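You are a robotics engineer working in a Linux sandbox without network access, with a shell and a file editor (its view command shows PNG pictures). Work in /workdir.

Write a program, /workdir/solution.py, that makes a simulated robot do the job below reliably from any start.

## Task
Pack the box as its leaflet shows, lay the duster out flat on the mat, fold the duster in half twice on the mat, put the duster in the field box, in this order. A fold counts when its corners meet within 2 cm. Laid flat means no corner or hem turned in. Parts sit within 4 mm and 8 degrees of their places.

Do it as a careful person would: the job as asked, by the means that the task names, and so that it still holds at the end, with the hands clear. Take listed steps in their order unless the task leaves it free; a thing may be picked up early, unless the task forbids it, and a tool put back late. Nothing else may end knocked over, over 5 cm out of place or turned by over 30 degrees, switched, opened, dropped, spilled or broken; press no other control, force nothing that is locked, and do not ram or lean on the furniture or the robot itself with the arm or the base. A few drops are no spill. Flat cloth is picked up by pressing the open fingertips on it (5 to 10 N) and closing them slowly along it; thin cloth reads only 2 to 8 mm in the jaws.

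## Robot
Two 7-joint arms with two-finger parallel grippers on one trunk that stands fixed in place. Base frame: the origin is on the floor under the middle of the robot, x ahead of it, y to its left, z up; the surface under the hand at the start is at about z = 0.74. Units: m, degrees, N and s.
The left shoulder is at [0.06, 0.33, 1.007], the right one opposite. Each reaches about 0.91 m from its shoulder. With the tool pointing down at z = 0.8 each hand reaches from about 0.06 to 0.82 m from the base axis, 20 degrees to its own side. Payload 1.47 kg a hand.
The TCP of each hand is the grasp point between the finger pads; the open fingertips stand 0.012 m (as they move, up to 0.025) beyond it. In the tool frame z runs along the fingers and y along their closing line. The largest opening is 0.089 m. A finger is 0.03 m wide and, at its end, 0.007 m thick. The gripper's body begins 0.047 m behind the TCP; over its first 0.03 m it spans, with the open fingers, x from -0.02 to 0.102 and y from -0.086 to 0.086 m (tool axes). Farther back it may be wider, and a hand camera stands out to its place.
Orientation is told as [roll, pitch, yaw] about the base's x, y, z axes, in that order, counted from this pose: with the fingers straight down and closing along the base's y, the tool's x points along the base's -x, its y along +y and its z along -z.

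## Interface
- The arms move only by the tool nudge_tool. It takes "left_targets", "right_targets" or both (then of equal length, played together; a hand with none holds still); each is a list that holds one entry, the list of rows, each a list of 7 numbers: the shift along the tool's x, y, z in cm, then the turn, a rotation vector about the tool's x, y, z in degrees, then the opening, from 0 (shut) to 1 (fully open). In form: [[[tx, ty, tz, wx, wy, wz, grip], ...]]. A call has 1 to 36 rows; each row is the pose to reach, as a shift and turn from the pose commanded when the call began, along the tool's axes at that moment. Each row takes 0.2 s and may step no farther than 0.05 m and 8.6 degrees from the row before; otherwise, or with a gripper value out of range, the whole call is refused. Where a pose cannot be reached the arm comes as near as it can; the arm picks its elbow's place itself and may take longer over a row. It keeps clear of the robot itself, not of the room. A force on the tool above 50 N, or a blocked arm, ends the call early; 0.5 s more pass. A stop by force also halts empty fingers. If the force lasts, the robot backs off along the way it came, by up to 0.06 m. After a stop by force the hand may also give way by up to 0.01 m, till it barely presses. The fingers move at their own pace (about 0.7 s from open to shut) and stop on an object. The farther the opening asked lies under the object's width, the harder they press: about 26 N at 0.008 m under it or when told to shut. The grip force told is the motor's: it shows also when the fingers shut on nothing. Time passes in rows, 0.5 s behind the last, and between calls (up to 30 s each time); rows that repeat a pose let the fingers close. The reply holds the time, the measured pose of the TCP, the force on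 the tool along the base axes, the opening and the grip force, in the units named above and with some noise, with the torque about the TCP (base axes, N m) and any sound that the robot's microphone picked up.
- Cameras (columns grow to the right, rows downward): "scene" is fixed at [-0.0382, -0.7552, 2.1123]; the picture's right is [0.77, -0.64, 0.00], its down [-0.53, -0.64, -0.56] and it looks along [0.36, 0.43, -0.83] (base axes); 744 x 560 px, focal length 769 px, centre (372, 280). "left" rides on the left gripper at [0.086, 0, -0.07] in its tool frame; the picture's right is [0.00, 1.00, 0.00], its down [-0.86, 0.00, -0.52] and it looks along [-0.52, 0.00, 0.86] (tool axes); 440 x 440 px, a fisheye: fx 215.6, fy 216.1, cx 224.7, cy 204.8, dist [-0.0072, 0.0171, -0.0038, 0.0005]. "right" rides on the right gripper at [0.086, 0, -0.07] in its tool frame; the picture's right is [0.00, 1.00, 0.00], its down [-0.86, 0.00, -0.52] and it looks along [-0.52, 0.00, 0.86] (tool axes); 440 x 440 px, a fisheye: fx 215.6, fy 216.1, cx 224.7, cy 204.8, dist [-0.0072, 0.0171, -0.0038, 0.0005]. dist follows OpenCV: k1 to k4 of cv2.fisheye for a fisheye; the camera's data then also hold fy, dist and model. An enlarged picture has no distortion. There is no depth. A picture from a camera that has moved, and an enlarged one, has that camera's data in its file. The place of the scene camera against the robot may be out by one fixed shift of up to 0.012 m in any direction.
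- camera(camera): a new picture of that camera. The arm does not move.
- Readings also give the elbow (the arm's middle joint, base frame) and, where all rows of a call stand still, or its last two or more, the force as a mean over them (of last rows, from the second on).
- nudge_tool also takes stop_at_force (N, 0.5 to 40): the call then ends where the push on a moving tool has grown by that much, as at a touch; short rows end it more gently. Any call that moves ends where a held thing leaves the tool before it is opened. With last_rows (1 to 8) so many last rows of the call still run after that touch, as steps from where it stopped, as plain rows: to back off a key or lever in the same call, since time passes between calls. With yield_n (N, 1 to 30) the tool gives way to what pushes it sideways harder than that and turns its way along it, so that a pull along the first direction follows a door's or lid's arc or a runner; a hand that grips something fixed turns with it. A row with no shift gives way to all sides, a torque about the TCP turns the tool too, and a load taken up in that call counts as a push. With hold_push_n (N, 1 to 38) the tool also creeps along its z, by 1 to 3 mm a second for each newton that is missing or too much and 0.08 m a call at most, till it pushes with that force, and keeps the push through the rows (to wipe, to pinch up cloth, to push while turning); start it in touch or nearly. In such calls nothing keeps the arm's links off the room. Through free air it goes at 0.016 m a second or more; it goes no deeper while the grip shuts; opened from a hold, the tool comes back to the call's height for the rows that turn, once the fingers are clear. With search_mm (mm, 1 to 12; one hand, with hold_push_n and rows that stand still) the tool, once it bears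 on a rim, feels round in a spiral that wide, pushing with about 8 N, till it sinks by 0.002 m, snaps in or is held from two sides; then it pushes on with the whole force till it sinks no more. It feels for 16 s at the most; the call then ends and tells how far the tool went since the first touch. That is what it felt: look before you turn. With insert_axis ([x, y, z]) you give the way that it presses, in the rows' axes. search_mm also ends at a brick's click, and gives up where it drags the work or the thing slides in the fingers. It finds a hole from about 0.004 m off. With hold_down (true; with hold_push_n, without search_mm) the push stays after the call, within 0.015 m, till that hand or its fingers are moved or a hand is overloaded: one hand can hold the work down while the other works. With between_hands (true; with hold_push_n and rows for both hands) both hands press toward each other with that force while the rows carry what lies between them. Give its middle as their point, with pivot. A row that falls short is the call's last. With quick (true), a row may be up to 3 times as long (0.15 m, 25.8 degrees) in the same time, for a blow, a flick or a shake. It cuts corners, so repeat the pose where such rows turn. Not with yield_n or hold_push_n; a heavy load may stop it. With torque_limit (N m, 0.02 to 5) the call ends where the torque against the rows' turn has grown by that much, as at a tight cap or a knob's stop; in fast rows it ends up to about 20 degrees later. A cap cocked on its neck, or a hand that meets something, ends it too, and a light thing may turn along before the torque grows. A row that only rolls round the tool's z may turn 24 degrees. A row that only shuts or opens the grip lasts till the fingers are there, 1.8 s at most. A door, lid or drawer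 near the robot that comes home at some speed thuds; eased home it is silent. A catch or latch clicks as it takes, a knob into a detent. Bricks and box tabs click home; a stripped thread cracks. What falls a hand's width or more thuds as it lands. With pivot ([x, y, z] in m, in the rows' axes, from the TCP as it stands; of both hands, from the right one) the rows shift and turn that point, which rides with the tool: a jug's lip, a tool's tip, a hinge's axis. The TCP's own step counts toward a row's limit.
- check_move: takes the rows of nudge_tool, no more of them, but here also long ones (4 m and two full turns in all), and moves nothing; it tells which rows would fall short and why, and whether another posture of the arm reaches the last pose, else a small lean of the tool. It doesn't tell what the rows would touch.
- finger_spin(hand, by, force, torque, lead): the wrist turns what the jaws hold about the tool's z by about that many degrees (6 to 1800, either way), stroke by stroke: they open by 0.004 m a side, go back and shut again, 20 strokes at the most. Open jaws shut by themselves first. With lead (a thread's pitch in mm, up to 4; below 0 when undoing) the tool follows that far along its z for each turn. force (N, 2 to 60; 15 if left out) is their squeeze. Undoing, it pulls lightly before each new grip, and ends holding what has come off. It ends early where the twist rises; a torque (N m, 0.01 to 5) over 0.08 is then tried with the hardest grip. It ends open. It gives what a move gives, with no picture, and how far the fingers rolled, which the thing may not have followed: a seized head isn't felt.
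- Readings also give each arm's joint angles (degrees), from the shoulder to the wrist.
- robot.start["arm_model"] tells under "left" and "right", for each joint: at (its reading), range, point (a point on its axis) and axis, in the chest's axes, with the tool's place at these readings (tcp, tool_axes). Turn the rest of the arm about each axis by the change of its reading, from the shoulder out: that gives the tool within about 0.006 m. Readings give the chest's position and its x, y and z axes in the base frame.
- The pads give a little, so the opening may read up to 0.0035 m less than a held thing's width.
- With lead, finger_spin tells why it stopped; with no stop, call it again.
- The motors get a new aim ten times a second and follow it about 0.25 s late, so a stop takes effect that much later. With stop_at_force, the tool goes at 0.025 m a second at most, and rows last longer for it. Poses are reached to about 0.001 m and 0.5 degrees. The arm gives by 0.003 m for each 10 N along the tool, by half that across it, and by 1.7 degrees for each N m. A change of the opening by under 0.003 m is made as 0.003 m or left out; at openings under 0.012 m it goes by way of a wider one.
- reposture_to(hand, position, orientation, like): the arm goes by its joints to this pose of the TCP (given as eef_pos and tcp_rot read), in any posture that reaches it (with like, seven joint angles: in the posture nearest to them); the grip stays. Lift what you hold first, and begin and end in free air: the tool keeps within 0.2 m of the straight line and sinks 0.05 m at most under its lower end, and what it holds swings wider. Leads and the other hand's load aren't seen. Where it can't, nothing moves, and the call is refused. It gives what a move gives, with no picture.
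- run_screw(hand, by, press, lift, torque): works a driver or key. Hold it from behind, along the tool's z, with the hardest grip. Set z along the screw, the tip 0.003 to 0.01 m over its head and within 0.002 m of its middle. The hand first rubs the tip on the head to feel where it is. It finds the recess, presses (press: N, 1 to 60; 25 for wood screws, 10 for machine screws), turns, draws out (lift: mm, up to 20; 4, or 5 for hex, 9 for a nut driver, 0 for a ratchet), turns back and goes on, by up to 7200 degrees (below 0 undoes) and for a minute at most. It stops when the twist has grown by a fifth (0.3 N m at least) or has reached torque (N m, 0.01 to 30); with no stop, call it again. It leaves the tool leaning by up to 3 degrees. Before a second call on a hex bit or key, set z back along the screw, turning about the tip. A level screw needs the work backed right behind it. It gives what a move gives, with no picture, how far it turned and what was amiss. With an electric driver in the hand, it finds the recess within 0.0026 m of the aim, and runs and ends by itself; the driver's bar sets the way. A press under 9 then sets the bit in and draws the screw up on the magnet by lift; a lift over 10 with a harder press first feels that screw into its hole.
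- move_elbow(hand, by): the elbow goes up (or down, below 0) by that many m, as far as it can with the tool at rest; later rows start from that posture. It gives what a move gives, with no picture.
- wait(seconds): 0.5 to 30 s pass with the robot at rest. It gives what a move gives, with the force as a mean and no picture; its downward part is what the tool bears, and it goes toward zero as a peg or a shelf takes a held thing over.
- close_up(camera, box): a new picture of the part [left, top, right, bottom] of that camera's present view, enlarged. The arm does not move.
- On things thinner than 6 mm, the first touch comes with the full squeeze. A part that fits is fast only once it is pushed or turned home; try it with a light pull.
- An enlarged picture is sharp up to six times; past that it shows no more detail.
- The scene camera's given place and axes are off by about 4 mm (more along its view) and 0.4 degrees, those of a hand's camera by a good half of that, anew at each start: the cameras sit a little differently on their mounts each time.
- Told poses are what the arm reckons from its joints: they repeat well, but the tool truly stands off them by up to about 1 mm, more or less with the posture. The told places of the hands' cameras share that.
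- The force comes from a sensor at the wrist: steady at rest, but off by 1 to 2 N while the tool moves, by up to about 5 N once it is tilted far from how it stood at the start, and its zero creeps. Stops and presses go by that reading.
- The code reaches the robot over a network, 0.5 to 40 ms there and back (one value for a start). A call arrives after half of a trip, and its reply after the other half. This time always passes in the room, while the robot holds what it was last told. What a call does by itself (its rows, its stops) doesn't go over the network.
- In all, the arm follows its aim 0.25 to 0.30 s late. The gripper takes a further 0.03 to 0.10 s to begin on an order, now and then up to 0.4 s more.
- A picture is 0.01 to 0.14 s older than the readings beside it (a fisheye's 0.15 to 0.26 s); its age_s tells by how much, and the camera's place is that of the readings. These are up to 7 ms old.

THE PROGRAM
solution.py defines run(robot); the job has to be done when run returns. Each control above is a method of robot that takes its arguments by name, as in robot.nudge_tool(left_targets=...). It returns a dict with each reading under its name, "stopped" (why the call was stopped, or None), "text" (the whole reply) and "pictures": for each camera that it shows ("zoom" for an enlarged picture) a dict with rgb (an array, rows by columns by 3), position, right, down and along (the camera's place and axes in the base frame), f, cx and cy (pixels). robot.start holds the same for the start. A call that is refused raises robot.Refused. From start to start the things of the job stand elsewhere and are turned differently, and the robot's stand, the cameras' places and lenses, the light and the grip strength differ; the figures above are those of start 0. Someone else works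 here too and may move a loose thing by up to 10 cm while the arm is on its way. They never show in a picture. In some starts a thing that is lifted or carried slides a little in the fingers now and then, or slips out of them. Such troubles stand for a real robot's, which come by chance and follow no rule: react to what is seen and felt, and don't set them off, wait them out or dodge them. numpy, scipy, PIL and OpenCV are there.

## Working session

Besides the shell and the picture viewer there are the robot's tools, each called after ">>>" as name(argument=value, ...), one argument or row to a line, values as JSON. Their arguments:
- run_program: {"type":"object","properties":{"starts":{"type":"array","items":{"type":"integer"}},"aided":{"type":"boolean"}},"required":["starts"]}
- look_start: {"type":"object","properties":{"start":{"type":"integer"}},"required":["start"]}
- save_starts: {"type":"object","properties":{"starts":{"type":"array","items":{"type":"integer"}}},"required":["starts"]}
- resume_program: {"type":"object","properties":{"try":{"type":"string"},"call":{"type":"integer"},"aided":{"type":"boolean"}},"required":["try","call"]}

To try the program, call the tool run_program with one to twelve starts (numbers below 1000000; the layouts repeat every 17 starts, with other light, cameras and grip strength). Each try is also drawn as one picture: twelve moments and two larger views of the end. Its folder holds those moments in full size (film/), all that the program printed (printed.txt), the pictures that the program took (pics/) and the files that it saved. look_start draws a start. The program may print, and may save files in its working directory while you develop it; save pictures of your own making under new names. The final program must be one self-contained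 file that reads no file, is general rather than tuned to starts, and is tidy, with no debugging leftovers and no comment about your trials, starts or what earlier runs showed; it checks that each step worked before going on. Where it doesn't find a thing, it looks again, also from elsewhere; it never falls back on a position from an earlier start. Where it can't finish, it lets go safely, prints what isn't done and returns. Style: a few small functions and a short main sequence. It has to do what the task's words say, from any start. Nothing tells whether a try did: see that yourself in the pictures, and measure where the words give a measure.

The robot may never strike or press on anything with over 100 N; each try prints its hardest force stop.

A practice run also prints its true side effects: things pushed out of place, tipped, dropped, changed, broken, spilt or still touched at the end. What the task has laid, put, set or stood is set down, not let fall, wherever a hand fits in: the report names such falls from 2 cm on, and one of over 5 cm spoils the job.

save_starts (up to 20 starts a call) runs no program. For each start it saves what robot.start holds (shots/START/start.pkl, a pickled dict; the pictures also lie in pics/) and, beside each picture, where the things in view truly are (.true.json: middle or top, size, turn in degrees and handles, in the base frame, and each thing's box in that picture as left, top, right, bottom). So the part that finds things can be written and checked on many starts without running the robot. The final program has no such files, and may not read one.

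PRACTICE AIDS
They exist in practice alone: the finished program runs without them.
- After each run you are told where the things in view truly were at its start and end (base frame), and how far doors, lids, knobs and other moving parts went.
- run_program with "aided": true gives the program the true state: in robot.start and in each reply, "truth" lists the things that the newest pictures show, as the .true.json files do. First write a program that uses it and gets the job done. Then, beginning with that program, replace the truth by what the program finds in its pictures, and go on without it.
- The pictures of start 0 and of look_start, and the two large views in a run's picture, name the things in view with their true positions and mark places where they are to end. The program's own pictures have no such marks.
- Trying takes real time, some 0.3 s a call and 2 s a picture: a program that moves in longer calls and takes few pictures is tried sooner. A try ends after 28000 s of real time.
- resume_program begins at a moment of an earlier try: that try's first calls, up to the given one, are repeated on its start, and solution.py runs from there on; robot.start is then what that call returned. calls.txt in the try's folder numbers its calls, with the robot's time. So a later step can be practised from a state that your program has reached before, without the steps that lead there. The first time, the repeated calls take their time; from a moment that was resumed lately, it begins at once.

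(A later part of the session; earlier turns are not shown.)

>>> run_program(
  starts=[17,19,20,22,23,24,25,26,27,28,31,32],
  aided=true,
)

```text
start 17: the program ran to its end; ended at 196 s after 177 calls; force stops 0; side effects: none; picture: runs/058_start17/film.png
truly, at the start (base frame, m): flight pack middle [0.559, -0.413, 0.795], turned 65.0 degrees; flight pack middle [0.642, -0.461, 0.795], turned 174.0 degrees; glue bottle middle [0.597, -0.539, 0.791], turned -156.0 degrees; propeller tube middle [0.635, -0.395, 0.807], turned -169.0 degrees; cell checker middle [0.542, -0.544, 0.778], turned 3.0 degrees; duster middle [0.694, 0.086, 0.761], its own corners [[0.65, 0.173, 0.741], [0.605, 0.092, 0.754], [0.756, -0.012, 0.8], [0.741, 0.162, 0.745]], 17% lying open; mat top [0.482, 0.024, 0.74], turned -90.0 degrees; field box top [0.344, -0.421, 0.746], turned -90.0 degrees; field box middle [0.375, -0.421, 0.763], turned -90.0 degrees; field box leaflet middle [0.807, -0.334, 0.873], turned -98.0 degrees
truly, at the end (base frame, m): flight pack middle [0.477, -0.324, 0.801], turned 90.0 degrees; flight pack middle [0.36, -0.112, 0.795], turned -90.0 degrees; glue bottle middle [0.597, -0.539, 0.791], turned -156.0 degrees; propeller tube middle [0.635, -0.395, 0.807], turned -169.0 degrees; cell checker middle [0.542, -0.544, 0.778], turned 3.0 degrees; duster middle [0.694, 0.086, 0.761], its own corners [[0.65, 0.173, 0.741], [0.605, 0.092, 0.754], [0.756, -0.012, 0.8], [0.741, 0.162, 0.745]], 17% lying open; mat top [0.482, 0.024, 0.74], turned -90.0 degrees; field box top [0.344, -0.421, 0.746], turned -90.0 degrees; field box leaflet middle [0.807, -0.334, 0.873], turned -98.0 degrees; carton of bands middle [0.937, -0.395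, 1.225], turned -92.0 degrees; folded teal t-shirt middle [0.378, 0.461, 0.771], turned -89.0 degrees; carton of straps middle [0.937, -0.288, 1.228], turned -88.0 degrees; folded teal t-shirt middle [0.376, 0.453, 0.75], turned -91.0 degrees; carton of collets middle [0.937, -0.177, 1.234], turned -93.0 degrees; motor leaflet middle [0.763, -0.764, 0.873], turned 0.0 degrees; field box middle [0.375, -0.421, 0.763], turned -90.0 degrees
packed 1

start 19: the program ran to its end; ended at 132 s after 97 calls; force stops 0; side effects: none; picture: runs/058_start19/film.png
truly, at the start (base frame, m): flight pack middle [0.556, -0.217, 0.795], turned -31.0 degrees; flight pack middle [0.603, -0.375, 0.795], turned -69.0 degrees; glue bottle middle [0.565, -0.317, 0.791], turned 136.0 degrees; propeller tube middle [0.665, -0.21, 0.807], turned 82.0 degrees; cell checker middle [0.558, -0.449, 0.778], turned 124.0 degrees; duster middle [0.619, 0.193, 0.762], its own corners [[0.566, 0.287, 0.741], [0.531, 0.225, 0.753], [0.707, 0.058, 0.744], [0.609, 0.256, 0.763]], 20% lying open; mat top [0.482, 0.124, 0.74], turned -90.0 degrees; field box top [0.343, -0.321, 0.746], turned -90.0 degrees; field box middle [0.375, -0.321, 0.763], turned -90.0 degrees
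truly, at the end (base frame, m): flight pack middle [0.477, -0.268, 0.801], turned -90.0 degrees; flight pack middle [0.478, -0.222, 0.801], turned -90.0 degrees; glue bottle middle [0.477, -0.316, 0.797], turned 134.0 degrees; propeller tube middle [0.477, -0.371, 0.813], turned 85.0 degrees; cell checker middle [0.477, -0.421, 0.784], turned -90.0 degrees; duster middle [0.619, 0.193, 0.762], its own corners [[0.566, 0.287, 0.741], [0.531, 0.225, 0.753], [0.707, 0.058, 0.744], [0.609, 0.256, 0.763]], 20% lying open; mat top [0.482, 0.124, 0.74], turned -90.0 degrees; field box top [0.344, -0.321, 0.746], turned -90.0 degrees; field box middle [0.375, -0.321, 0.763], turned -90.0 degrees; folded teal t-shirt middle [0.378, 0.561, 0.771], turned -89.0 degrees; folded teal t-shirt middle [0.376, 0.553, 0.75], turned -91.0 degrees; charging chart middle [0.243, -0.664, 0.873], turned 0.0 degrees; motor leaflet middle [0.763, -0.664, 0.873], turned 0.0 degrees; field box leaflet middle [0.846, -0.245, 0.873], turned -85.0 degrees
packed 5

start 20: the program ran to its end; ended at 126 s after 85 calls; force stops 0; side effects: none; picture: runs/058_start20/film.png
truly, at the start (base frame, m): flight pack middle [0.554, -0.442, 0.795], turned -119.0 degrees; flight pack middle [0.632, -0.552, 0.795], turned -25.0 degrees; glue bottle middle [0.626, -0.492, 0.791], turned 41.0 degrees; propeller tube middle [0.604, -0.365, 0.807], turned 176.0 degrees; cell checker middle [0.622, -0.287, 0.778], turned -72.0 degrees; duster middle [0.666, 0.005, 0.762], its own corners [[0.605, 0.087, 0.741], [0.569, 0.022, 0.747], [0.776, -0.113, 0.746], [0.716, 0.078, 0.741]], 19% lying open; mat top [0.482, 0.024, 0.74], turned -90.0 degrees; field box top [0.343, -0.421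, 0.746], turned -90.0 degrees; charging chart middle [0.243, -0.764, 0.873], turned 0.0 degrees; field box middle [0.375, -0.421, 0.763], turned -90.0 degrees
truly, at the end (base frame, m): flight pack middle [0.477, -0.323, 0.801], turned -90.0 degrees; flight pack middle [0.477, -0.368, 0.801], turned -90.0 degrees; glue bottle middle [0.476, -0.417, 0.797], turned 40.0 degrees; propeller tube middle [0.476, -0.472, 0.813], turned 175.0 degrees; cell checker middle [0.477, -0.522, 0.784], turned -91.0 degrees; duster middle [0.666, 0.005, 0.762], its own corners [[0.605, 0.087, 0.741], [0.569, 0.022, 0.747], [0.776, -0.113, 0.746], [0.716, 0.078, 0.741]], 19% lying open; mat top [0.482, 0.024, 0.74], turned -90.0 degrees; field box top [0.343, -0.422, 0.746], turned -90.0 degrees; field box middle [0.375, -0.422, 0.763], turned -90.0 degrees; folded teal t-shirt middle [0.378, 0.461, 0.771], turned -89.0 degrees; folded teal t-shirt middle [0.376, 0.453, 0.75], turned -91.0 degrees; charging chart middle [0.243, -0.764, 0.873], turned 0.0 degrees; motor leaflet middle [0.763, -0.764, 0.873], turned 0.0 degrees; field box leaflet middle [0.851, -0.352, 0.873], turned -82.0 degrees
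packed 5

start 22: the program ran to its end; ended at 204 s after 188 calls; force stops 0; side effects: none; picture: runs/058_start22/film.png
truly, at the start (base frame, m): flight pack middle [0.581, -0.298, 0.795], turned -87.0 degrees; flight pack middle [0.652, -0.301, 0.795], turned -133.0 degrees; glue bottle middle [0.556, -0.403, 0.791], turned -24.0 degrees; propeller tube middle [0.652, -0.373, 0.807], turned -107.0 degrees; cell checker middle [0.589, -0.534, 0.778], turned 133.0 degrees; duster middle [0.691, 0.079, 0.762], its own corners [[0.655, 0.162, 0.741], [0.601, 0.102, 0.741], [0.737, -0.06, 0.741], [0.664, 0.11, 0.79]], 17% lying open; mat top [0.482, 0.024, 0.74], turned -90.0 degrees; field box top [0.343, -0.421, 0.746], turned -90.0 degrees; field box middle [0.375, -0.421, 0.763], turned -90.0 degrees
truly, at the end (base frame, m): flight pack middle [0.477, -0.323, 0.801], turned -90.0 degrees; flight pack middle [0.578, -0.241, 0.752], turned 100.0 degrees; glue bottle middle [0.556, -0.403, 0.791], turned -24.0 degrees; propeller tube middle [0.652, -0.373, 0.807], turned -107.0 degrees; cell checker middle [0.589, -0.534, 0.778], turned 133.0 degrees; duster middle [0.691, 0.079, 0.762], its own corners [[0.655, 0.162, 0.741], [0.601, 0.102, 0.741], [0.737, -0.06, 0.741], [0.664, 0.11, 0.79]], 17% lying open; mat top [0.482, 0.024, 0.74], turned -90.0 degrees; field box top [0.343, -0.421, 0.746], turned -90.0 degrees; field box middle [0.375, -0.421, 0.763], turned -90.0 degrees; folded teal t-shirt middle [0.378, 0.461, 0.771], turned -89.0 degrees; field box leaflet middle [0.847, -0.354, 0.873], turned -98.0 degrees; folded teal t-shirt middle [0.376, 0.453, 0.75], turned -91.0 degrees
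packed 1

start 23: the program ran to its end; ended at 111 s after 84 calls; force stops 0; side effects: none; picture: runs/058_start23/film.png
truly, at the start (base frame, m): flight pack middle [0.563, -0.31, 0.795], turned 49.0 degrees; flight pack middle [0.556, -0.393, 0.795], turned 65.0 degrees; glue bottle middle [0.686, -0.542, 0.791], turned -160.0 degrees; propeller tube middle [0.649, -0.461, 0.807], turned 117.0 degrees; cell checker middle [0.677, -0.316, 0.778], turned -128.0 degrees; duster middle [0.652, 0.01, 0.763], its own corners [[0.598, 0.089, 0.741], [0.559, 0.022, 0.747], [0.758, -0.084, 0.763], [0.623, 0.066, 0.781]], 18% lying open; mat top [0.482, 0.024, 0.74], turned -90.0 degrees; field box top [0.343, -0.421, 0.746], turned -90.0 degrees; charging chart middle [0.243, -0.764, 0.873], turned 0.0 degrees; field box middle [0.375, -0.421, 0.763], turned -90.0 degrees; folded teal t-shirt middle [0.378, 0.461, 0.771], turned -89.0 degrees; folded teal t-shirt middle [0.376, 0.453, 0.75], turned -91.0 degrees
truly, at the end (base frame, m): flight pack middle [0.477, -0.368, 0.801], turned 90.0 degrees; flight pack middle [0.477, -0.324, 0.801], turned 89.0 degrees; propeller tube middle [0.477, -0.47, 0.813], turned 120.0 degrees; cell checker middle [0.477, -0.52, 0.784], turned -90.0 degrees; duster middle [0.652, 0.01, 0.763], its own corners [[0.598, 0.089, 0.741], [0.559, 0.022, 0.747], [0.758, -0.084, 0.763], [0.623, 0.066, 0.781]], 18% lying open; mat top [0.482, 0.024, 0.74], turned -90.0 degrees; field box top [0.344, -0.421, 0.746], turned -90.0 degrees; field box middle [0.375, -0.421, 0.763], turned -90.0 degrees; folded teal t-shirt middle [0.378, 0.461, 0.771], turned -89.0 degrees; folded teal t-shirt middle [0.376, 0.453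, 0.75], turned -91.0 degrees; charging chart middle [0.243, -0.764, 0.873], turned 0.0 degrees; motor leaflet middle [0.763, -0.764, 0.873], turned 0.0 degrees
packed 5

start 24: the program ran to its end; ended at 187 s after 134 calls; force stops 0; side effects: none; picture: runs/058_start24/film.png
truly, at the start (base frame, m): flight pack middle [0.472, -0.585, 0.795], turned -90.0 degrees; flight pack middle [0.597, -0.318, 0.795], turned 163.0 degrees; glue bottle middle [0.671, -0.346, 0.791], turned 14.0 degrees; propeller tube middle [0.554, -0.459, 0.807], turned 107.0 degrees; cell checker middle [0.665, -0.404, 0.778], turned 81.0 degrees; duster middle [0.58, 0.056, 0.76], its own corners [[0.527, 0.15, 0.741], [0.481, 0.082, 0.748], [0.683, -0.082, 0.741], [0.571, 0.127, 0.747]], 20% lying open; mat top [0.482, 0.024, 0.74], turned -90.0 degrees; field box top [0.344, -0.421, 0.746], turned -90.0 degrees; field box middle [0.375, -0.421, 0.763], turned -90.0 degrees; folded teal t-shirt middle [0.378, 0.461, 0.771], turned -89.0 degrees; folded teal t-shirt middle [0.376, 0.453, 0.75], turned -91.0 degrees
truly, at the end (base frame, m): flight pack middle [0.477, -0.323, 0.801], turned -90.0 degrees; flight pack middle [0.477, -0.368, 0.801], turned 90.0 degrees; glue bottle middle [0.477, -0.415, 0.797], turned 55.0 degrees; propeller tube middle [0.477, -0.47, 0.813], turned 105.0 degrees; cell checker middle [0.477, -0.52, 0.784], turned -90.0 degrees; duster middle [0.58, 0.056, 0.76], its own corners [[0.527, 0.15, 0.741], [0.481, 0.082, 0.748], [0.683, -0.082, 0.741], [0.571, 0.127, 0.747]], 20% lying open; mat top [0.482, 0.024, 0.74], turned -90.0 degrees; field box top [0.343, -0.421, 0.746], turned -90.0 degrees; field box middle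 [0.374, -0.421, 0.763], turned -90.0 degrees; folded teal t-shirt middle [0.378, 0.461, 0.771], turned -89.0 degrees; folded teal t-shirt middle [0.376, 0.453, 0.75], turned -91.0 degrees; charging chart middle [0.243, -0.764, 0.873], turned 0.0 degrees; motor leaflet middle [0.763, -0.764, 0.873], turned 0.0 degrees; field box leaflet middle [0.859, -0.324, 0.873], turned -84.0 degrees
packed 5

start 25: the program ran to its end; ended at 113 s after 89 calls; force stops 0; side effects: none; picture: runs/058_start25/film.png
truly, at the start (base frame, m): flight pack middle [0.686, -0.327, 0.795], turned -131.0 degrees; flight pack middle [0.547, -0.287, 0.795], turned 8.0 degrees; glue bottle middle [0.567, -0.233, 0.791], turned 123.0 degrees; propeller tube middle [0.64, -0.191, 0.807], turned -92.0 degrees; cell checker middle [0.679, -0.441, 0.778], turned 87.0 degrees; duster middle [0.673, 0.103, 0.763], its own corners [[0.62, 0.199, 0.741], [0.57, 0.119, 0.751], [0.777, 0.001, 0.741], [0.668, 0.119, 0.791]], 17% lying open; mat top [0.482, 0.124, 0.74], turned -90.0 degrees; field box top [0.343, -0.321, 0.746], turned -90.0 degrees; charging chart middle [0.243, -0.664, 0.873], turned 0.0 degrees; field box middle [0.375, -0.321, 0.763], turned -90.0 degrees
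truly, at the end (base frame, m): flight pack middle [0.476, -0.268, 0.801], turned -90.0 degrees; flight pack middle [0.478, -0.224, 0.801], turned -91.0 degrees; glue bottle middle [0.476, -0.316, 0.797], turned 131.0 degrees; propeller tube middle [0.477, -0.37, 0.813], turned -92.0 degrees; cell checker middle [0.477, -0.42, 0.784], turned -90.0 degrees; duster middle [0.673, 0.103, 0.763], its own corners [[0.62, 0.199, 0.741], [0.57, 0.119, 0.751], [0.777, 0.001, 0.741], [0.668, 0.119, 0.791]], 17% lying open; mat top [0.482, 0.124, 0.74], turned -90.0 degrees; field box top [0.344, -0.321, 0.746], turned -90.0 degrees; field box middle [0.375, -0.321, 0.763], turned -90.0 degrees; folded teal t-shirt middle [0.378, 0.561, 0.771], turned -89.0 degrees; folded teal t-shirt middle [0.376, 0.553, 0.75], turned -91.0 degrees; charging chart middle [0.243, -0.664, 0.873], turned 0.0 degrees; motor leaflet middle [0.763, -0.664, 0.873], turned 0.0 degrees; field box leaflet middle [0.844, -0.215, 0.873], turned -88.0 degrees; carton of wheels middle [0.937, 0.41, 1.236], turned -88.0 degrees
packed 5

start 26: the program ran to its end; ended at 118 s after 86 calls; force stops 0; side effects: none; picture: runs/058_start26/film.png
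truly, at the start (base frame, m): flight pack middle [0.635, -0.551, 0.795], turned 59.0 degrees; flight pack middle [0.504, -0.59, 0.795], turned -6.0 degrees; glue bottle middle [0.565, -0.504, 0.791], turned -115.0 degrees; propeller tube middle [0.555, -0.348, 0.807], turned 18.0 degrees; cell checker middle [0.601, -0.406, 0.778], turned 90.0 degrees; duster middle [0.575, 0.004, 0.76], its own corners [[0.536, 0.104, 0.741], [0.478, 0.043, 0.741], [0.647, -0.127, 0.741], [0.701, 0.019, 0.741]], 22% lying open; mat top [0.482, 0.024, 0.74], turned -90.0 degrees; field box top [0.343, -0.421, 0.746], turned -90.0 degrees; field box middle [0.375, -0.421, 0.763], turned -90.0 degrees; charging chart middle [0.243, -0.764, 0.873], turned 0.0 degrees; field box leaflet middle [0.848, -0.335, 0.873], turned -97.0 degrees
truly, at the end (base frame, m): flight pack middle [0.476, -0.323, 0.801], turned 91.0 degrees; flight pack middle [0.475, -0.366, 0.801], turned -90.0 degrees; glue bottle middle [0.476, -0.416, 0.797], turned -117.0 degrees; propeller tube middle [0.475, -0.469, 0.813], turned 20.0 degrees; cell checker middle [0.476, -0.52, 0.784], turned -90.0 degrees; duster middle [0.575, 0.004, 0.76], its own corners [[0.536, 0.104, 0.741], [0.478, 0.043, 0.741], [0.647, -0.127, 0.741], [0.701, 0.019, 0.741]], 22% lying open; mat top [0.482, 0.024, 0.74], turned -90.0 degrees; field box top [0.343, -0.421, 0.746], turned -90.0 degrees; field box middle [0.374, -0.421, 0.763], turned -90.0 degrees; folded teal t-shirt middle [0.378, 0.461, 0.771], turned -89.0 degrees; folded teal t-shirt middle [0.376, 0.453, 0.75], turned -91.0 degrees; charging chart middle [0.243, -0.764, 0.873], turned 0.0 degrees; motor leaflet middle [0.763, -0.764, 0.873], turned 0.0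 degrees; field box leaflet middle [0.848, -0.335, 0.873], turned -97.0 degrees; carton of wheels middle [0.937, 0.31, 1.236], turned -88.0 degrees
packed 5

start 27: the program ran to its end; ended at 108 s after 84 calls; force stops 0; side effects: none; picture: runs/058_start27/film.png
truly, at the start (base frame, m): flight pack middle [0.562, -0.365, 0.795], turned 36.0 degrees; flight pack middle [0.653, -0.39, 0.795], turned -30.0 degrees; glue bottle middle [0.546, -0.492, 0.791], turned 172.0 degrees; propeller tube middle [0.584, -0.287, 0.807], turned -164.0 degrees; cell checker middle [0.676, -0.285, 0.778], turned 1.0 degrees; duster middle [0.607, 0.083, 0.761], its own corners [[0.535, 0.173, 0.741], [0.513, 0.097, 0.752], [0.699, -0.016, 0.741], [0.605, 0.16, 0.762]], 20% lying open; mat top [0.482, 0.074, 0.74], turned -90.0 degrees; field box top [0.343, -0.371, 0.746], turned -90.0 degrees; field box middle [0.375, -0.371, 0.763], turned -90.0 degrees
truly, at the end (base frame, m): flight pack middle [0.476, -0.273, 0.801], turned 90.0 degrees; flight pack middle [0.476, -0.317, 0.801], turned -90.0 degrees; glue bottle middle [0.476, -0.365, 0.797], turned 102.0 degrees; propeller tube middle [0.477, -0.42, 0.813], turned -167.0 degrees; cell checker middle [0.477, -0.471, 0.784], turned -90.0 degrees; duster middle [0.607, 0.083, 0.761], its own corners [[0.535, 0.173, 0.741], [0.513, 0.097, 0.752], [0.699, -0.016, 0.741], [0.605, 0.16, 0.762]], 20% lying open; mat top [0.482, 0.074, 0.74], turned -90.0 degrees; field box top [0.343, -0.371, 0.746], turned -90.0 degrees; field box middle [0.375, -0.371, 0.763], turned -90.0 degrees; folded teal t-shirt middle [0.378, 0.511, 0.771], turned -89.0 degrees; folded teal t-shirt middle [0.376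, 0.503, 0.75], turned -91.0 degrees; charging chart middle [0.243, -0.714, 0.873], turned 0.0 degrees; motor leaflet middle [0.763, -0.714, 0.873], turned 0.0 degrees; field box leaflet middle [0.858, -0.288, 0.873], turned -93.0 degrees
packed 5

start 28: the program ran to its end; ended at 205 s after 143 calls; force stops 0; side effects: none; picture: runs/058_start28/film.png
truly, at the start (base frame, m): flight pack middle [0.565, -0.413, 0.795], turned 140.0 degrees; flight pack middle [0.63, -0.5, 0.795], turned -115.0 degrees; glue bottle middle [0.603, -0.306, 0.791], turned 177.0 degrees; propeller tube middle [0.642, -0.443, 0.807], turned 72.0 degrees; cell checker middle [0.551, -0.535, 0.778], turned -132.0 degrees; duster middle [0.612, 0.044, 0.761], its own corners [[0.545, 0.13, 0.741], [0.513, 0.06, 0.741], [0.718, -0.068, 0.751], [0.62, 0.104, 0.741]], 19% lying open; mat top [0.482, 0.024, 0.74], turned -90.0 degrees; field box top [0.343, -0.421, 0.746], turned -90.0 degrees; charging chart middle [0.243, -0.764, 0.873], turned 0.0 degrees; field box middle [0.375, -0.421, 0.763], turned -90.0 degrees
truly, at the end (base frame, m): flight pack middle [0.478, -0.368, 0.801], turned 89.0 degrees; flight pack middle [0.479, -0.323, 0.801], turned -90.0 degrees; glue bottle middle [0.478, -0.417, 0.797], turned 171.0 degrees; propeller tube middle [0.479, -0.471, 0.813], turned 72.0 degrees; cell checker middle [0.477, -0.521, 0.784], turned -91.0 degrees; duster middle [0.612, 0.044, 0.761], its own corners [[0.545, 0.13, 0.741], [0.513, 0.06, 0.741], [0.718, -0.068, 0.751], [0.62, 0.104, 0.741]], 19% lying open; mat top [0.482, 0.024, 0.74], turned -90.0 degrees; field box top [0.345, -0.422, 0.746], turned -90.0 degrees; field box middle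 [0.377, -0.422, 0.763], turned -90.0 degrees; folded teal t-shirt middle [0.378, 0.461, 0.771], turned -89.0 degrees; folded teal t-shirt middle [0.376, 0.453, 0.75], turned -91.0 degrees; charging chart middle [0.243, -0.764, 0.873], turned 0.0 degrees; motor leaflet middle [0.763, -0.764, 0.873], turned 0.0 degrees; field box leaflet middle [0.815, -0.303, 0.873], turned -87.0 degrees
packed 5

start 31: the program ran to its end; ended at 106 s after 85 calls; force stops 0; side effects: none; picture: runs/058_start31/film.png
truly, at the start (base frame, m): flight pack middle [0.612, -0.393, 0.795], turned 9.0 degrees; flight pack middle [0.591, -0.238, 0.795], turned 98.0 degrees; glue bottle middle [0.561, -0.406, 0.791], turned 103.0 degrees; propeller tube middle [0.614, -0.47, 0.807], turned 176.0 degrees; cell checker middle [0.616, -0.285, 0.778], turned -98.0 degrees; duster middle [0.607, 0.072, 0.762], its own corners [[0.548, 0.163, 0.741], [0.511, 0.102, 0.744], [0.703, -0.046, 0.742], [0.595, 0.109, 0.802]], 21% lying open; mat top [0.482, 0.074, 0.74], turned -90.0 degrees; field box top [0.343, -0.371, 0.746], turned -90.0 degrees; field box middle [0.375, -0.371, 0.763], turned -90.0 degrees
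truly, at the end (base frame, m): flight pack middle [0.477, -0.318, 0.801], turned -90.0 degrees; flight pack middle [0.477, -0.273, 0.801], turned 90.0 degrees; glue bottle middle [0.477, -0.366, 0.797], turned -68.0 degrees; propeller tube middle [0.476, -0.42, 0.813], turned 180.0 degrees; cell checker middle [0.476, -0.471, 0.784], turned -90.0 degrees; duster middle [0.607, 0.072, 0.762], its own corners [[0.548, 0.163, 0.741], [0.511, 0.102, 0.744], [0.703, -0.046, 0.742], [0.595, 0.109, 0.802]], 21% lying open; mat top [0.482, 0.074, 0.74], turned -90.0 degrees; field box top [0.343, -0.371, 0.746], turned -90.0 degrees; field box middle [0.375, -0.371, 0.763], turned -90.0 degrees; folded teal t-shirt middle [0.378, 0.511, 0.771], turned -89.0 degrees; folded teal t-shirt middle [0.376, 0.503, 0.75], turned -91.0 degrees; charging chart middle [0.243, -0.714, 0.873], turned 0.0 degrees; motor leaflet middle [0.763, -0.714, 0.873], turned 0.0 degrees; field box leaflet middle [0.842, -0.283, 0.873], turned -84.0 degrees
packed 5

start 32: the program ran to its end; ended at 206 s after 185 calls; force stops 0; side effects: none; picture: runs/058_start32/film.png
truly, at the start (base frame, m): flight pack middle [0.558, -0.376, 0.795], turned 163.0 degrees; flight pack middle [0.67, -0.433, 0.795], turned 2.0 degrees; glue bottle middle [0.695, -0.307, 0.791], turned 88.0 degrees; propeller tube middle [0.64, -0.329, 0.807], turned -62.0 degrees; cell checker middle [0.545, -0.591, 0.778], turned 18.0 degrees; duster middle [0.614, 0.017, 0.761], its own corners [[0.553, 0.106, 0.741], [0.524, 0.035, 0.745], [0.737, -0.085, 0.741], [0.591, 0.059, 0.781]], 18% lying open; mat top [0.482, 0.024, 0.74], turned -90.0 degrees; field box top [0.343, -0.421,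 0.746], turned -90.0 degrees; charging chart middle [0.243, -0.764, 0.873], turned 0.0 degrees; field box middle [0.375, -0.421, 0.763], turned -90.0 degrees
truly, at the end (base frame, m): flight pack middle [0.477, -0.324, 0.801], turned 90.0 degrees; flight pack middle [0.694, -0.35, 0.757], turned -40.0 degrees; glue bottle middle [0.678, -0.292, 0.791], turned 128.0 degrees; propeller tube middle [0.64, -0.329, 0.807], turned -62.0 degrees; cell checker middle [0.545, -0.591, 0.778], turned 18.0 degrees; duster middle [0.614, 0.017, 0.761], its own corners [[0.553, 0.106, 0.741], [0.524, 0.035, 0.745], [0.737, -0.085, 0.741], [0.591, 0.059, 0.781]], 18% lying open; mat top [0.482, 0.024, 0.74], turned -90.0 degrees; field box top [0.343, -0.421, 0.746], turned -90.0 degrees; folded teal t-shirt middle [0.378, 0.461, 0.771], turned -89.0 degrees; folded teal t-shirt middle [0.376, 0.453, 0.75], turned -91.0 degrees; carton of spinners middle [0.937, -0.076, 1.238], turned -88.0 degrees; carton of collets middle [0.937, -0.178, 1.234], turned -93.0 degrees; carton of straps middle [0.937, -0.288, 1.228], turned -88.0 degrees
packed 1
```

```bash
cd /workdir; cat > dev/psum.py <<'E'
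import sys,glob,re
for f in sorted(glob.glob(f'/workdir/runs/{sys.argv[1]}_start*/log.txt')):
    out=[]
    for l in open(f):
        if l.startswith('HELD'):
            v=[float(x) for x in re.findall(r'-?\d+\.\d*',l)[:7]]; out.append(f'\n   held {v[0]:.2f} u{v[1]:+.1f} z{v[3]:+.0f} t{v[5]:+.1f}')
        elif l.startswith('SLOT'): slot=l.split()[-1]
        elif l.startswith('DOWN'): out.append('down '+l.split()[1])
        elif l.startswith('SEARCH'): out.append('SEARCH '+l.split(']')[0][7:]+']')
        elif l.startswith('SEATED'): out.append(l.strip()[7:].replace("'true-est', ",'').replace("'",'')+' slot '+slot)
        elif l.startswith('TROUBLE'): out.append('\n   '+l.strip().replace("'",'')[:420])
        elif 'left the tool' in l: out.append('\n   LEFT-TOOL')
        elif 'NOTE' in l and 'as much as was asked' not in l and 'first touch' not in l: out.append('\n   '+l.strip()[:150])
        elif 'Error' in l or 'Trouble:' in l: out.append('\n   '+l.strip())
    print(f.split('/')[-2],' '.join(out))
E
python3 dev/psum.py 058
```

```text
058_start17 
   held 0.95 u-1.6 z-2 t+0.1 down 1.2 flight pack 0.93 ([-0.1, -1.0, -0.5], yaw, 0.1, tilt, 0) slot 0.84 down 0.5 
   NOTE ['right hand out of reach, approached as far as the arm can: row 4 (row 4: the arm is stretched; short by 0.062 m and 9.0 degrees)'] 
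   TROUBLE the part is not where it was [(flight pack, [0.477, -0.324, 0.801], 0), (flight pack, [0.36, -0.112, 0.795], 0), (glue bottle, [0.597, -0.539, 0.791], 0), (propeller tube, [0.635, -0.395, 0.807], 0), (cell checker, [0.542, -0.544, 0.778], 0)] 
   NOTE ['right hand out of reach, approached as far as the arm can: row 1 (row 1: the arm is stretched; short by 0.02 m and 0.0 degrees)'] flight pack 0.17 ([0.4, 43.0, -0.5], yaw, -0.1, tilt, 0) slot 0.84 
   NOTE ['right hand out of reach, approached as far as the arm can: row 4 (row 4: the arm is stretched; short by 0.062 m and 10.0 degrees)'] 
   TROUBLE the part is not where it was [(flight pack, [0.477, -0.324, 0.801], 0), (flight pack, [0.36, -0.112, 0.795], 0), (glue bottle, [0.597, -0.539, 0.791], 0), (propeller tube, [0.635, -0.395, 0.807], 0), (cell checker, [0.542, -0.544, 0.778], 0)] 
   NOTE ['right hand out of reach, approached as far as the arm can: row 1 (row 1: the arm is stretched; short by 0.019 m and 0.0 degrees)'] flight pack 0.17 ([0.4, 43.1, -0.5], yaw, -0.0, tilt, 0) slot 0.84 
   NOTE ['right hand out of reach, approached as far as the arm can: row 4 (row 4: the arm is stretched; short by 0.064 m and 10.0 degrees)'] 
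   TROUBLE the part is not where it was [(flight pack, [0.477, -0.324, 0.801], 0), (flight pack, [0.36, -0.112, 0.795], 0), (glue bottle, [0.597, -0.539, 0.791], 0), (propeller tube, [0.635, -0.395, 0.807], 0), (cell checker, [0.542, -0.544, 0.778], 0)] 
   NOTE ['right hand out of reach, approached as far as the arm can: row 1 (row 1: the arm is stretched; short by 0.019 m and 0.0 degrees)'] flight pack 0.17 ([0.5, 43.0, -0.5], yaw, -0.0, tilt, 0) slot 0.84 
   NOTE ['right hand out of reach, approached as far as the arm can: row 4 (row 4: the arm is stretched; short by 0.058 m and 9.0 degrees)'] 
   TROUBLE the part is not where it was [(flight pack, [0.477, -0.324, 0.801], 0), (flight pack, [0.36, -0.112, 0.795], 0), (glue bottle, [0.597, -0.539, 0.791], 0), (propeller tube, [0.635, -0.395, 0.807], 0), (cell checker, [0.542, -0.544, 0.778], 0)] 
   NOTE ['right hand out of reach, approached as far as the arm can: row 1 (row 1: the arm is stretched; short by 0.02 m and 0.0 degrees)'] flight pack 0.17 ([0.5, 43.2, -0.5], yaw, -0.0, tilt, 0) slot 0.84 
   NOTE ['right hand out of reach, approached as far as the arm can: row 4 (row 4: the arm is stretched; short by 0.055 m and 8.0 degrees)'] 
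   TROUBLE the part is not where it was [(flight pack, [0.477, -0.324, 0.801], 0), (flight pack, [0.36, -0.112, 0.795], 0), (glue bottle, [0.597, -0.539, 0.791], 0), (propeller tube, [0.635, -0.395, 0.807], 0), (cell checker, [0.542, -0.544, 0.778], 0)] 
   NOTE ['right hand out of reach, approached as far as the arm can: row 1 (row 1: the arm is stretched; short by 0.041 m and 0.0 degrees)'] flight pack 0.17 ([0.6, 43.0, -0.5], yaw, -0.1, tilt, 0) slot 0.84 
   NOTE ['right hand out of reach, approached as far as the arm can: row 4 (row 4: the arm is stretched; short by 0.055 m and 8.0 degrees)'] 
   TROUBLE the part is not where it was [(flight pack, [0.477, -0.324, 0.801], 0), (flight pack, [0.36, -0.112, 0.795], 0), (glue bottle, [0.597, -0.539, 0.791], 0), (propeller tube, [0.635, -0.395, 0.807], 0), (cell checker, [0.542, -0.544, 0.778], 0)] 
   NOTE ['right hand out of reach, approached as far as the arm can: row 1 (row 1: the arm is stretched; short by 0.02 m and 0.0 degrees)'] flight pack 0.17 ([0.4, 43.3, -0.5], yaw, -0.0, tilt, 0) slot 0.84 
   NOTE ['right hand out of reach, approached as far as the arm can: row 4 (row 4: the arm is stretched; short by 0.059 m and 9.0 degrees)'] 
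   TROUBLE the part is not where it was [(flight pack, [0.477, -0.324, 0.801], 0), (flight pack, [0.36, -0.112, 0.795], 0), (glue bottle, [0.597, -0.539, 0.791], 0), (propeller tube, [0.635, -0.395, 0.807], 0), (cell checker, [0.542, -0.544, 0.778], 0)] 
   NOTE ['right hand out of reach, approached as far as the arm can: row 1 (row 1: the arm is stretched; short by 0.02 m and 0.0 degrees)'] flight pack 0.17 ([0.6, 43.0, -0.5], yaw, -0.1, tilt, 0) slot 0.84 
   NOTE ['right hand out of reach, approached as far as the arm can: row 4 (row 4: the arm is stretched; short by 0.059 m and 9.0 degrees)'] 
   TROUBLE the part is not where it was [(flight pack, [0.477, -0.324, 0.801], 0), (flight pack, [0.36, -0.112, 0.795], 0), (glue bottle, [0.597, -0.539, 0.791], 0), (propeller tube, [0.635, -0.395, 0.807], 0), (cell checker, [0.542, -0.544, 0.778], 0)] 
   NOTE ['right hand out of reach, approached as far as the arm can: row 1 (row 1: the arm is stretched; short by 0.043 m and 0.0 degrees)'] flight pack 0.18 ([0.6, 43.1, -0.5], yaw, -0.1, tilt, 0) slot 0.84 
   NOTE ['right hand out of reach, approached as far as the arm can: row 4 (row 4: the arm is stretched; short by 0.06 m and 9.0 degrees)'] 
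   TROUBLE the part is not where it was [(flight pack, [0.477, -0.324, 0.801], 0), (flight pack, [0.36, -0.112, 0.795], 0), (glue bottle, [0.597, -0.539, 0.791], 0), (propeller tube, [0.635, -0.395, 0.807], 0), (cell checker, [0.542, -0.544, 0.778], 0)]
058_start19 
   held 0.94 u-2.0 z-1 t+0.6 down 33.4 SEARCH [ 1.087  1.303 -0.311] flight pack 0.87 ([0.1, 1.3, -0.5], yaw, 0.0, tilt, 0) slot 0.78 
   held 0.96 u-0.7 z-0 t+0.5 down -0.2 flight pack 0.93 ([-0.1, -0.9, -0.5], yaw, 0.0, tilt, 0) slot 0.75 
   held 0.95 u+0.7 z+1 t+0.8 down 1.0 glue bottle 0.93 ([0.2, 0.2, 0.0], yaw, 0, tilt, 0) slot 0.73 
   held 0.88 u-1.5 z-2 t-0.3 down -1.8 propeller tube 0.91 ([-0.1, -0.9, -0.5], yaw, 0, tilt, 0) slot 0.78 down -0.3 
   held 1.00 u-1.0 z-2 t+0.1 down -1.2 cell checker 0.98 ([-0.1, -0.9, 0.0], yaw, -0.0, tilt, 0) slot 0.58
058_start20 
   held 0.95 u-0.9 z-1 t+0.1 down 34.4 SEARCH [1.53  1.79  0.338] flight pack 0.91 ([-0.3, 5.0, -0.5], yaw, 0.4, tilt, 0) slot 0.85 
   held 0.96 u-2.5 z+1 t+0.2 down 33.9 SEARCH [1.611 1.413 0.157] flight pack 0.92 ([-0.9, 3.9, -0.5], yaw, 0.2, tilt, 0) slot 0.7 
   held 0.94 u+1.5 z+2 t-0.2 down 1.5 glue bottle 0.95 ([-2.8, 4.1, 0.0], yaw, 0, tilt, 0) slot 0.74 
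   held 0.90 u+0.4 z-0 t-1.3 down -0.3 propeller tube 0.9 ([-2.5, 4.1, -0.5], yaw, 0, tilt, 0) slot 0.76 
   held 0.99 u-1.0 z-0 t-0.5 down 32.6 SEARCH [ 0.969  0.176 -0.489] cell checker 0.99 ([-0.7, 2.2, 0.0], yaw, -0.7, tilt, 0) slot 0.54
058_start22 
   held 0.96 u-0.9 z+2 t+0.1 down 37.7 SEARCH [1.453 0.54  3.81 ] flight pack 0.95 ([0.9, 0.1, -0.5], yaw, 0.0, tilt, 0) slot 0.86 
   LEFT-TOOL 
   TROUBLE the hand was stopped on its way [(flight pack, [0.477, -0.323, 0.801], 0), (flight pack, [0.578, -0.241, 0.752], 90), (glue bottle, [0.556, -0.403, 0.791], 0), (propeller tube, [0.652, -0.373, 0.807], 0), (cell checker, [0.589, -0.534, 0.778], 0)] flight pack 0.17 ([1.3, 43.2, -0.5], yaw, -0.2, tilt, 0) slot 0.86 
   TROUBLE the part is not where it was [(flight pack, [0.477, -0.323, 0.801], 0), (flight pack, [0.578, -0.241, 0.752], 90), (glue bottle, [0.556, -0.403, 0.791], 0), (propeller tube, [0.652, -0.373, 0.807], 0), (cell checker, [0.589, -0.534, 0.778], 0)] flight pack 0.17 ([1.2, 43.4, -0.5], yaw, -0.0, tilt, 0) slot 0.86 
   TROUBLE the part is not where it was [(flight pack, [0.477, -0.323, 0.801], 0), (flight pack, [0.578, -0.241, 0.752], 90), (glue bottle, [0.556, -0.403, 0.791], 0), (propeller tube, [0.652, -0.373, 0.807], 0), (cell checker, [0.589, -0.534, 0.778], 0)] flight pack 0.17 ([1.1, 43.5, -0.5], yaw, -0.0, tilt, 0) slot 0.86 
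   TROUBLE the part is not where it was [(flight pack, [0.477, -0.323, 0.801], 0), (flight pack, [0.578, -0.241, 0.752], 90), (glue bottle, [0.556, -0.403, 0.791], 0), (propeller tube, [0.652, -0.373, 0.807], 0), (cell checker, [0.589, -0.534, 0.778], 0)] flight pack 0.17 ([1.3, 43.3, -0.5], yaw, -0.0, tilt, 0) slot 0.86 
   TROUBLE the part is not where it was [(flight pack, [0.477, -0.323, 0.801], 0), (flight pack, [0.578, -0.241, 0.752], 90), (glue bottle, [0.556, -0.403, 0.791], 0), (propeller tube, [0.652, -0.373, 0.807], 0), (cell checker, [0.589, -0.534, 0.778], 0)] flight pack 0.17 ([1.3, 43.2, -0.5], yaw, -0.2, tilt, 0) slot 0.86 
   TROUBLE the part is not where it was [(flight pack, [0.477, -0.323, 0.801], 0), (flight pack, [0.578, -0.241, 0.752], 90), (glue bottle, [0.556, -0.403, 0.791], 0), (propeller tube, [0.652, -0.373, 0.807], 0), (cell checker, [0.589, -0.534, 0.778], 0)] flight pack 0.17 ([0.8, 43.8, -0.5], yaw, -0.0, tilt, 0) slot 0.86 
   TROUBLE the part is not where it was [(flight pack, [0.477, -0.323, 0.801], 0), (flight pack, [0.578, -0.241, 0.752], 90), (glue bottle, [0.556, -0.403, 0.791], 0), (propeller tube, [0.652, -0.373, 0.807], 0), (cell checker, [0.589, -0.534, 0.778], 0)] flight pack 0.17 ([0.9, 43.5, -0.5], yaw, -0.1, tilt, 0) slot 0.86 
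   TROUBLE the part is not where it was [(flight pack, [0.477, -0.323, 0.801], 0), (flight pack, [0.578, -0.241, 0.752], 90), (glue bottle, [0.556, -0.403, 0.791], 0), (propeller tube, [0.652, -0.373, 0.807], 0), (cell checker, [0.589, -0.534, 0.778], 0)] flight pack 0.17 ([0.9, 43.6, -0.5], yaw, -0.0, tilt, 0) slot 0.86 
   TROUBLE the part is not where it was [(flight pack, [0.477, -0.323, 0.801], 0), (flight pack, [0.578, -0.241, 0.752], 90), (glue bottle, [0.556, -0.403, 0.791], 0), (propeller tube, [0.652, -0.373, 0.807], 0), (cell checker, [0.589, -0.534, 0.778], 0)] flight pack 0.17 ([0.9, 43.6, -0.5], yaw, -0.2, tilt, 0) slot 0.86 
   TROUBLE the part is not where it was [(flight pack, [0.477, -0.323, 0.801], 0), (flight pack, [0.578, -0.241, 0.752], 90), (glue bottle, [0.556, -0.403, 0.791], 0), (propeller tube, [0.652, -0.373, 0.807], 0), (cell checker, [0.589, -0.534, 0.778], 0)]
058_start23 
   held 0.95 u-1.8 z-0 t+0.7 down 33.3 SEARCH [ 1.118  0.104 -0.718] flight pack 0.87 ([1.1, -0.2, -0.5], yaw, -0.7, tilt, 0) slot 0.79 
   held 0.95 u-1.4 z-1 t+0.7 down -0.4 flight pack 0.91 ([0.9, -0.4, -0.5], yaw, 0.4, tilt, 0) slot 0.72 
   held 0.94 u+0.9 z+0 t+0.5 down 0.1 glue bottle 0.95 ([1.4, 0.9, 0.0], yaw, 0, tilt, 0) slot 0.69 
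   held 0.84 u+0.4 z-2 t-0.3 down -1.9 propeller tube 0.9 ([0.9, 0.8, -0.5], yaw, 0, tilt, 0) slot 0.74 
   held 1.00 u-0.8 z-1 t+0.4 down 32.7 SEARCH [ 0.955  1.53  -1.312] cell checker 0.99 ([1.0, 1.4, 0.0], yaw, 0.4, tilt, 0) slot 0.55
058_start24 
   held 0.96 u+0.1 z-1 t+0.2 down 33.1 SEARCH [-0.747  2.221 30.47 ] 
   TROUBLE the part does not find its slot [(flight pack, [0.476, -0.324, 0.835], 7), (flight pack, [0.597, -0.318, 0.795], 0), (glue bottle, [0.671, -0.346, 0.791], 0), (propeller tube, [0.554, -0.459, 0.807], 0), (cell checker, [0.665, -0.404, 0.778], 0)] down -1.3 flight pack 0.33 ([121.1, 1.8, -6.5], yaw, 72.9, tilt, 0) slot 0.82 
   held 0.95 u-0.7 z-5 t+0.3 down 37.1 SEARCH [0.977 1.708 3.053] flight pack 0.94 ([0.6, -3.3, -0.5], yaw, -0.0, tilt, 0) slot 0.84 
   held 0.96 u-1.8 z-1 t+0.7 down 0.0 flight pack 0.91 ([0.4, -4.4, -0.5], yaw, -0.1, tilt, 0) slot 0.82 
   held 0.95 u+0.0 z+1 t+0.9 down 1.3 glue bottle 0.93 ([0.3, -2.6, 0.0], yaw, 0, tilt, 0) slot 0.74 
   held 0.88 u-1.9 z-1 t-0.9 down -1.5 propeller tube 0.9 ([0.5, -3.6, -0.5], yaw, 0, tilt, 0) slot 0.77 
   LEFT-TOOL 
   TROUBLE the hand was stopped on its way [(flight pack, [0.477, -0.323, 0.801], 0), (flight pack, [0.477, -0.368, 0.801], 0), (glue bottle, [0.477, -0.415, 0.797], 0), (propeller tube, [0.477, -0.47, 0.813], 0), (cell checker, [0.557, -0.471, 0.778], 0)] cell checker 0.02 ([80.7, 48.0, -6.0], yaw, 71.9, tilt, 0) slot 0.77 
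   held 1.00 u-0.6 z-5 t+0.1 down 32.6 SEARCH [ 1.198  1.771 -1.578] cell checker 0.99 ([0.3, -3.0, 0.0], yaw, -0.2, tilt, 0) slot 0.5
058_start25 
   held 0.95 u+0.0 z-0 t-0.1 down -0.1 flight pack 0.92 ([0.8, -0.6, -0.5], yaw, -0.9, tilt, 0) slot 0.84 
   held 0.95 u+0.1 z-0 t+0.2 down 1.0 flight pack 0.94 ([-0.6, -0.5, -0.5], yaw, 0.2, tilt, 0) slot 0.71 
   held 0.94 u+0.4 z+2 t+0.5 down 3.1 glue bottle 0.93 ([-0.1, 0.7, 0.0], yaw, 0, tilt, 0) slot 0.79 
   held 0.94 u+0.5 z-1 t-0.9 down -1.0 propeller tube 0.93 ([0.8, 0.6, -0.5], yaw, 0, tilt, 0) slot 0.78 
   held 1.00 u+0.1 z-10 t+0.2 down 33.6 SEARCH [ 1.465  1.778 -1.013] cell checker 1.0 ([0.6, 0.6, 0.0], yaw, 0.2, tilt, 0) slot 0.56
058_start26 
   held 0.92 u+0.6 z-1 t-0.3 down 33.6 SEARCH [ 0.295  2.802 -1.028] flight pack 0.93 ([-0.4, 0.4, -0.5], yaw, -0.1, tilt, 0) slot 0.85 
   held 0.95 u+0.3 z-1 t+0.1 down 33.8 SEARCH [0.979 1.724 0.121] flight pack 0.92 ([-0.7, 0.8, -0.5], yaw, -0.3, tilt, 0) slot 0.73 
   held 0.93 u-0.6 z+1 t+0.4 down 1.5 glue bottle 0.94 ([-0.2, -0.9, 0.0], yaw, 0, tilt, 0) slot 0.78 
   held 0.77 u+0.5 z-0 t-0.9 down 1.1 propeller tube 0.9 ([-0.9, 0.1, -0.5], yaw, 0, tilt, 0) slot 0.75 
   held 1.00 u-0.7 z+2 t+1.5 down 1.4 cell checker 0.99 ([-0.5, -1.1, 0.0], yaw, -0.4, tilt, 0) slot 0.6
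058_start27 
   held 0.94 u-1.5 z-1 t+0.2 down -0.5 flight pack 0.96 ([-1.6, 0.4, -0.5], yaw, 0.3, tilt, 0) slot 0.84 
   held 0.95 u-2.1 z-0 t+0.3 down -0.3 flight pack 0.97 ([-1.3, 0.5, -0.5], yaw, 0.3, tilt, 0) slot 0.71 
   held 0.95 u-0.4 z+1 t+0.2 down 1.4 glue bottle 0.96 ([-1.6, 1.4, 0.0], yaw, 0, tilt, 0) slot 0.71 
   held 0.91 u-1.4 z-2 t-0.8 down -1.0 propeller tube 0.9 ([-0.2, 0.4, -0.5], yaw, 0, tilt, 0) slot 0.71 
   held 1.00 u-2.1 z-1 t-0.0 down 32.9 SEARCH [ 0.877  0.56  -1.549] cell checker 0.98 ([-0.9, -0.3, 0.0], yaw, 0.3, tilt, 0) slot 0.55
058_start28 
   LEFT-TOOL 
   TROUBLE the hand was stopped on its way [(flight pack, [0.565, -0.413, 0.795], 0), (flight pack, [0.632, -0.5, 0.795], 0), (glue bottle, [0.603, -0.306, 0.791], 0), (propeller tube, [0.642, -0.443, 0.807], 0), (cell checker, [0.551, -0.535, 0.778], 0)] flight pack 0.31 ([88.5, -90.1, -6.5], yaw, 50.3, tilt, 0) slot 0.55 
   held 0.96 u+0.8 z-1 t+0.1 down 34.7 SEARCH [0.926 1.586 0.936] flight pack 0.88 ([1.2, 1.5, -0.5], yaw, 0.5, tilt, 0) slot 0.85 
   held 0.96 u-0.1 z+0 t+0.3 down 34.7 SEARCH [0.322 1.158 0.842] flight pack 0.94 ([0.2, 0.3, -0.5], yaw, -0.6, tilt, 0) slot 0.73 
   held 0.95 u-0.2 z+3 t+0.2 down 3.7 glue bottle 0.94 ([0.1, 0.0, 0.0], yaw, 0, tilt, 0) slot 0.72 
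   held 0.96 u+1.5 z-1 t-0.6 down -0.7 propeller tube 0.9 ([1.4, 0.6, -0.5], yaw, 0, tilt, 0) slot 0.75 down -0.1 
   LEFT-TOOL 
   TROUBLE the hand was stopped on its way [(flight pack, [0.476, -0.367, 0.801], 0), (flight pack, [0.477, -0.322, 0.801], 0), (glue bottle, [0.476, -0.416, 0.797], 0), (propeller tube, [0.477, -0.47, 0.813], 0), (cell checker, [0.399, -0.265, 0.785], 17)] cell checker 0.02 ([-62.2, 248.0, -6.0], yaw, 160.2, tilt, 0) slot 0.75 
   held 1.00 u-1.3 z-4 t+0.2 down 33.9 SEARCH [ 0.164 -0.369 -0.937] cell checker 0.99 ([1.2, -0.8, 0.0], yaw, -0.7, tilt, 0) slot 0.54
058_start31 
   held 0.94 u-1.2 z+2 t-0.0 down 1.0 flight pack 0.96 ([0.3, 0.3, -0.5], yaw, 0.1, tilt, 0) slot 0.85 
   held 0.95 u+0.6 z+1 t-0.1 down 0.8 flight pack 0.95 ([0.0, -0.5, -0.5], yaw, 0.0, tilt, 0) slot 0.72 
   held 0.95 u+0.9 z+2 t-0.1 down 2.2 glue bottle 0.94 ([0.3, 0.5, 0.0], yaw, 0, tilt, 0) slot 0.75 
   held 0.91 u+1.4 z-0 t-1.2 down -0.4 propeller tube 0.93 ([-0.5, 1.4, -0.5], yaw, 0, tilt, 0) slot 0.76 
   held 1.00 u-0.7 z+1 t-0.4 down -0.0 cell checker 0.98 ([-0.9, -0.7, 0.0], yaw, -0.0, tilt, 0) slot 0.59
058_start32 
   held 0.95 u-1.0 z+1 t+0.4 down 1.5 flight pack 0.93 ([0.9, -1.7, -0.5], yaw, 0.2, tilt, 0) slot 0.85 
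   LEFT-TOOL 
   TROUBLE the hand was stopped on its way [(flight pack, [0.477, -0.324, 0.801], 0), (flight pack, [0.694, -0.351, 0.758], 91), (glue bottle, [0.678, -0.292, 0.791], 0), (propeller tube, [0.64, -0.329, 0.807], 0), (cell checker, [0.545, -0.591, 0.778], 0)] flight pack 0.17 ([1.0, 42.1, -0.5], yaw, -0.0, tilt, 0) slot 0.85 
   TROUBLE the next part is not in sight or not in reach [(flight pack, [0.477, -0.324, 0.801], 0), (flight pack, [0.694, -0.35, 0.757], 90), (glue bottle, [0.678, -0.292, 0.791], 0), (propeller tube, [0.64, -0.329, 0.807], 0), (cell checker, [0.545, -0.591, 0.778], 0)] flight pack 0.17 ([1.1, 42.0, -0.5], yaw, -0.1, tilt, 0) slot 0.85 
   TROUBLE the part is not where it was [(flight pack, [0.477, -0.324, 0.801], 0), (flight pack, [0.694, -0.35, 0.757], 90), (glue bottle, [0.678, -0.292, 0.791], 0), (propeller tube, [0.64, -0.329, 0.807], 0), (cell checker, [0.545, -0.591, 0.778], 0)] flight pack 0.17 ([1.0, 41.9, -0.5], yaw, -0.1, tilt, 0) slot 0.85 
   TROUBLE the next part is not in sight or not in reach [(flight pack, [0.477, -0.324, 0.801], 0), (flight pack, [0.694, -0.35, 0.757], 90), (glue bottle, [0.678, -0.292, 0.791], 0), (propeller tube, [0.64, -0.329, 0.807], 0), (cell checker, [0.545, -0.591, 0.778], 0)] flight pack 0.17 ([1.2, 41.8, -0.5], yaw, -0.2, tilt, 0) slot 0.85 
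   TROUBLE the next part is not in sight or not in reach [(flight pack, [0.477, -0.324, 0.801], 0), (flight pack, [0.694, -0.35, 0.757], 90), (glue bottle, [0.678, -0.292, 0.791], 0), (propeller tube, [0.64, -0.329, 0.807], 0), (cell checker, [0.545, -0.591, 0.778], 0)] flight pack 0.18 ([1.3, 41.9, -0.5], yaw, -0.2, tilt, 0) slot 0.85 
   TROUBLE the next part is not in sight or not in reach [(flight pack, [0.477, -0.324, 0.801], 0), (flight pack, [0.694, -0.35, 0.757], 90), (glue bottle, [0.678, -0.292, 0.791], 0), (propeller tube, [0.64, -0.329, 0.807], 0), (cell checker, [0.545, -0.591, 0.778], 0)] flight pack 0.17 ([1.1, 41.9, -0.5], yaw, -0.2, tilt, 0) slot 0.85 
   TROUBLE the next part is not in sight or not in reach [(flight pack, [0.477, -0.324, 0.801], 0), (flight pack, [0.694, -0.35, 0.757], 90), (glue bottle, [0.678, -0.292, 0.791], 0), (propeller tube, [0.64, -0.329, 0.807], 0), (cell checker, [0.545, -0.591, 0.778], 0)]
```

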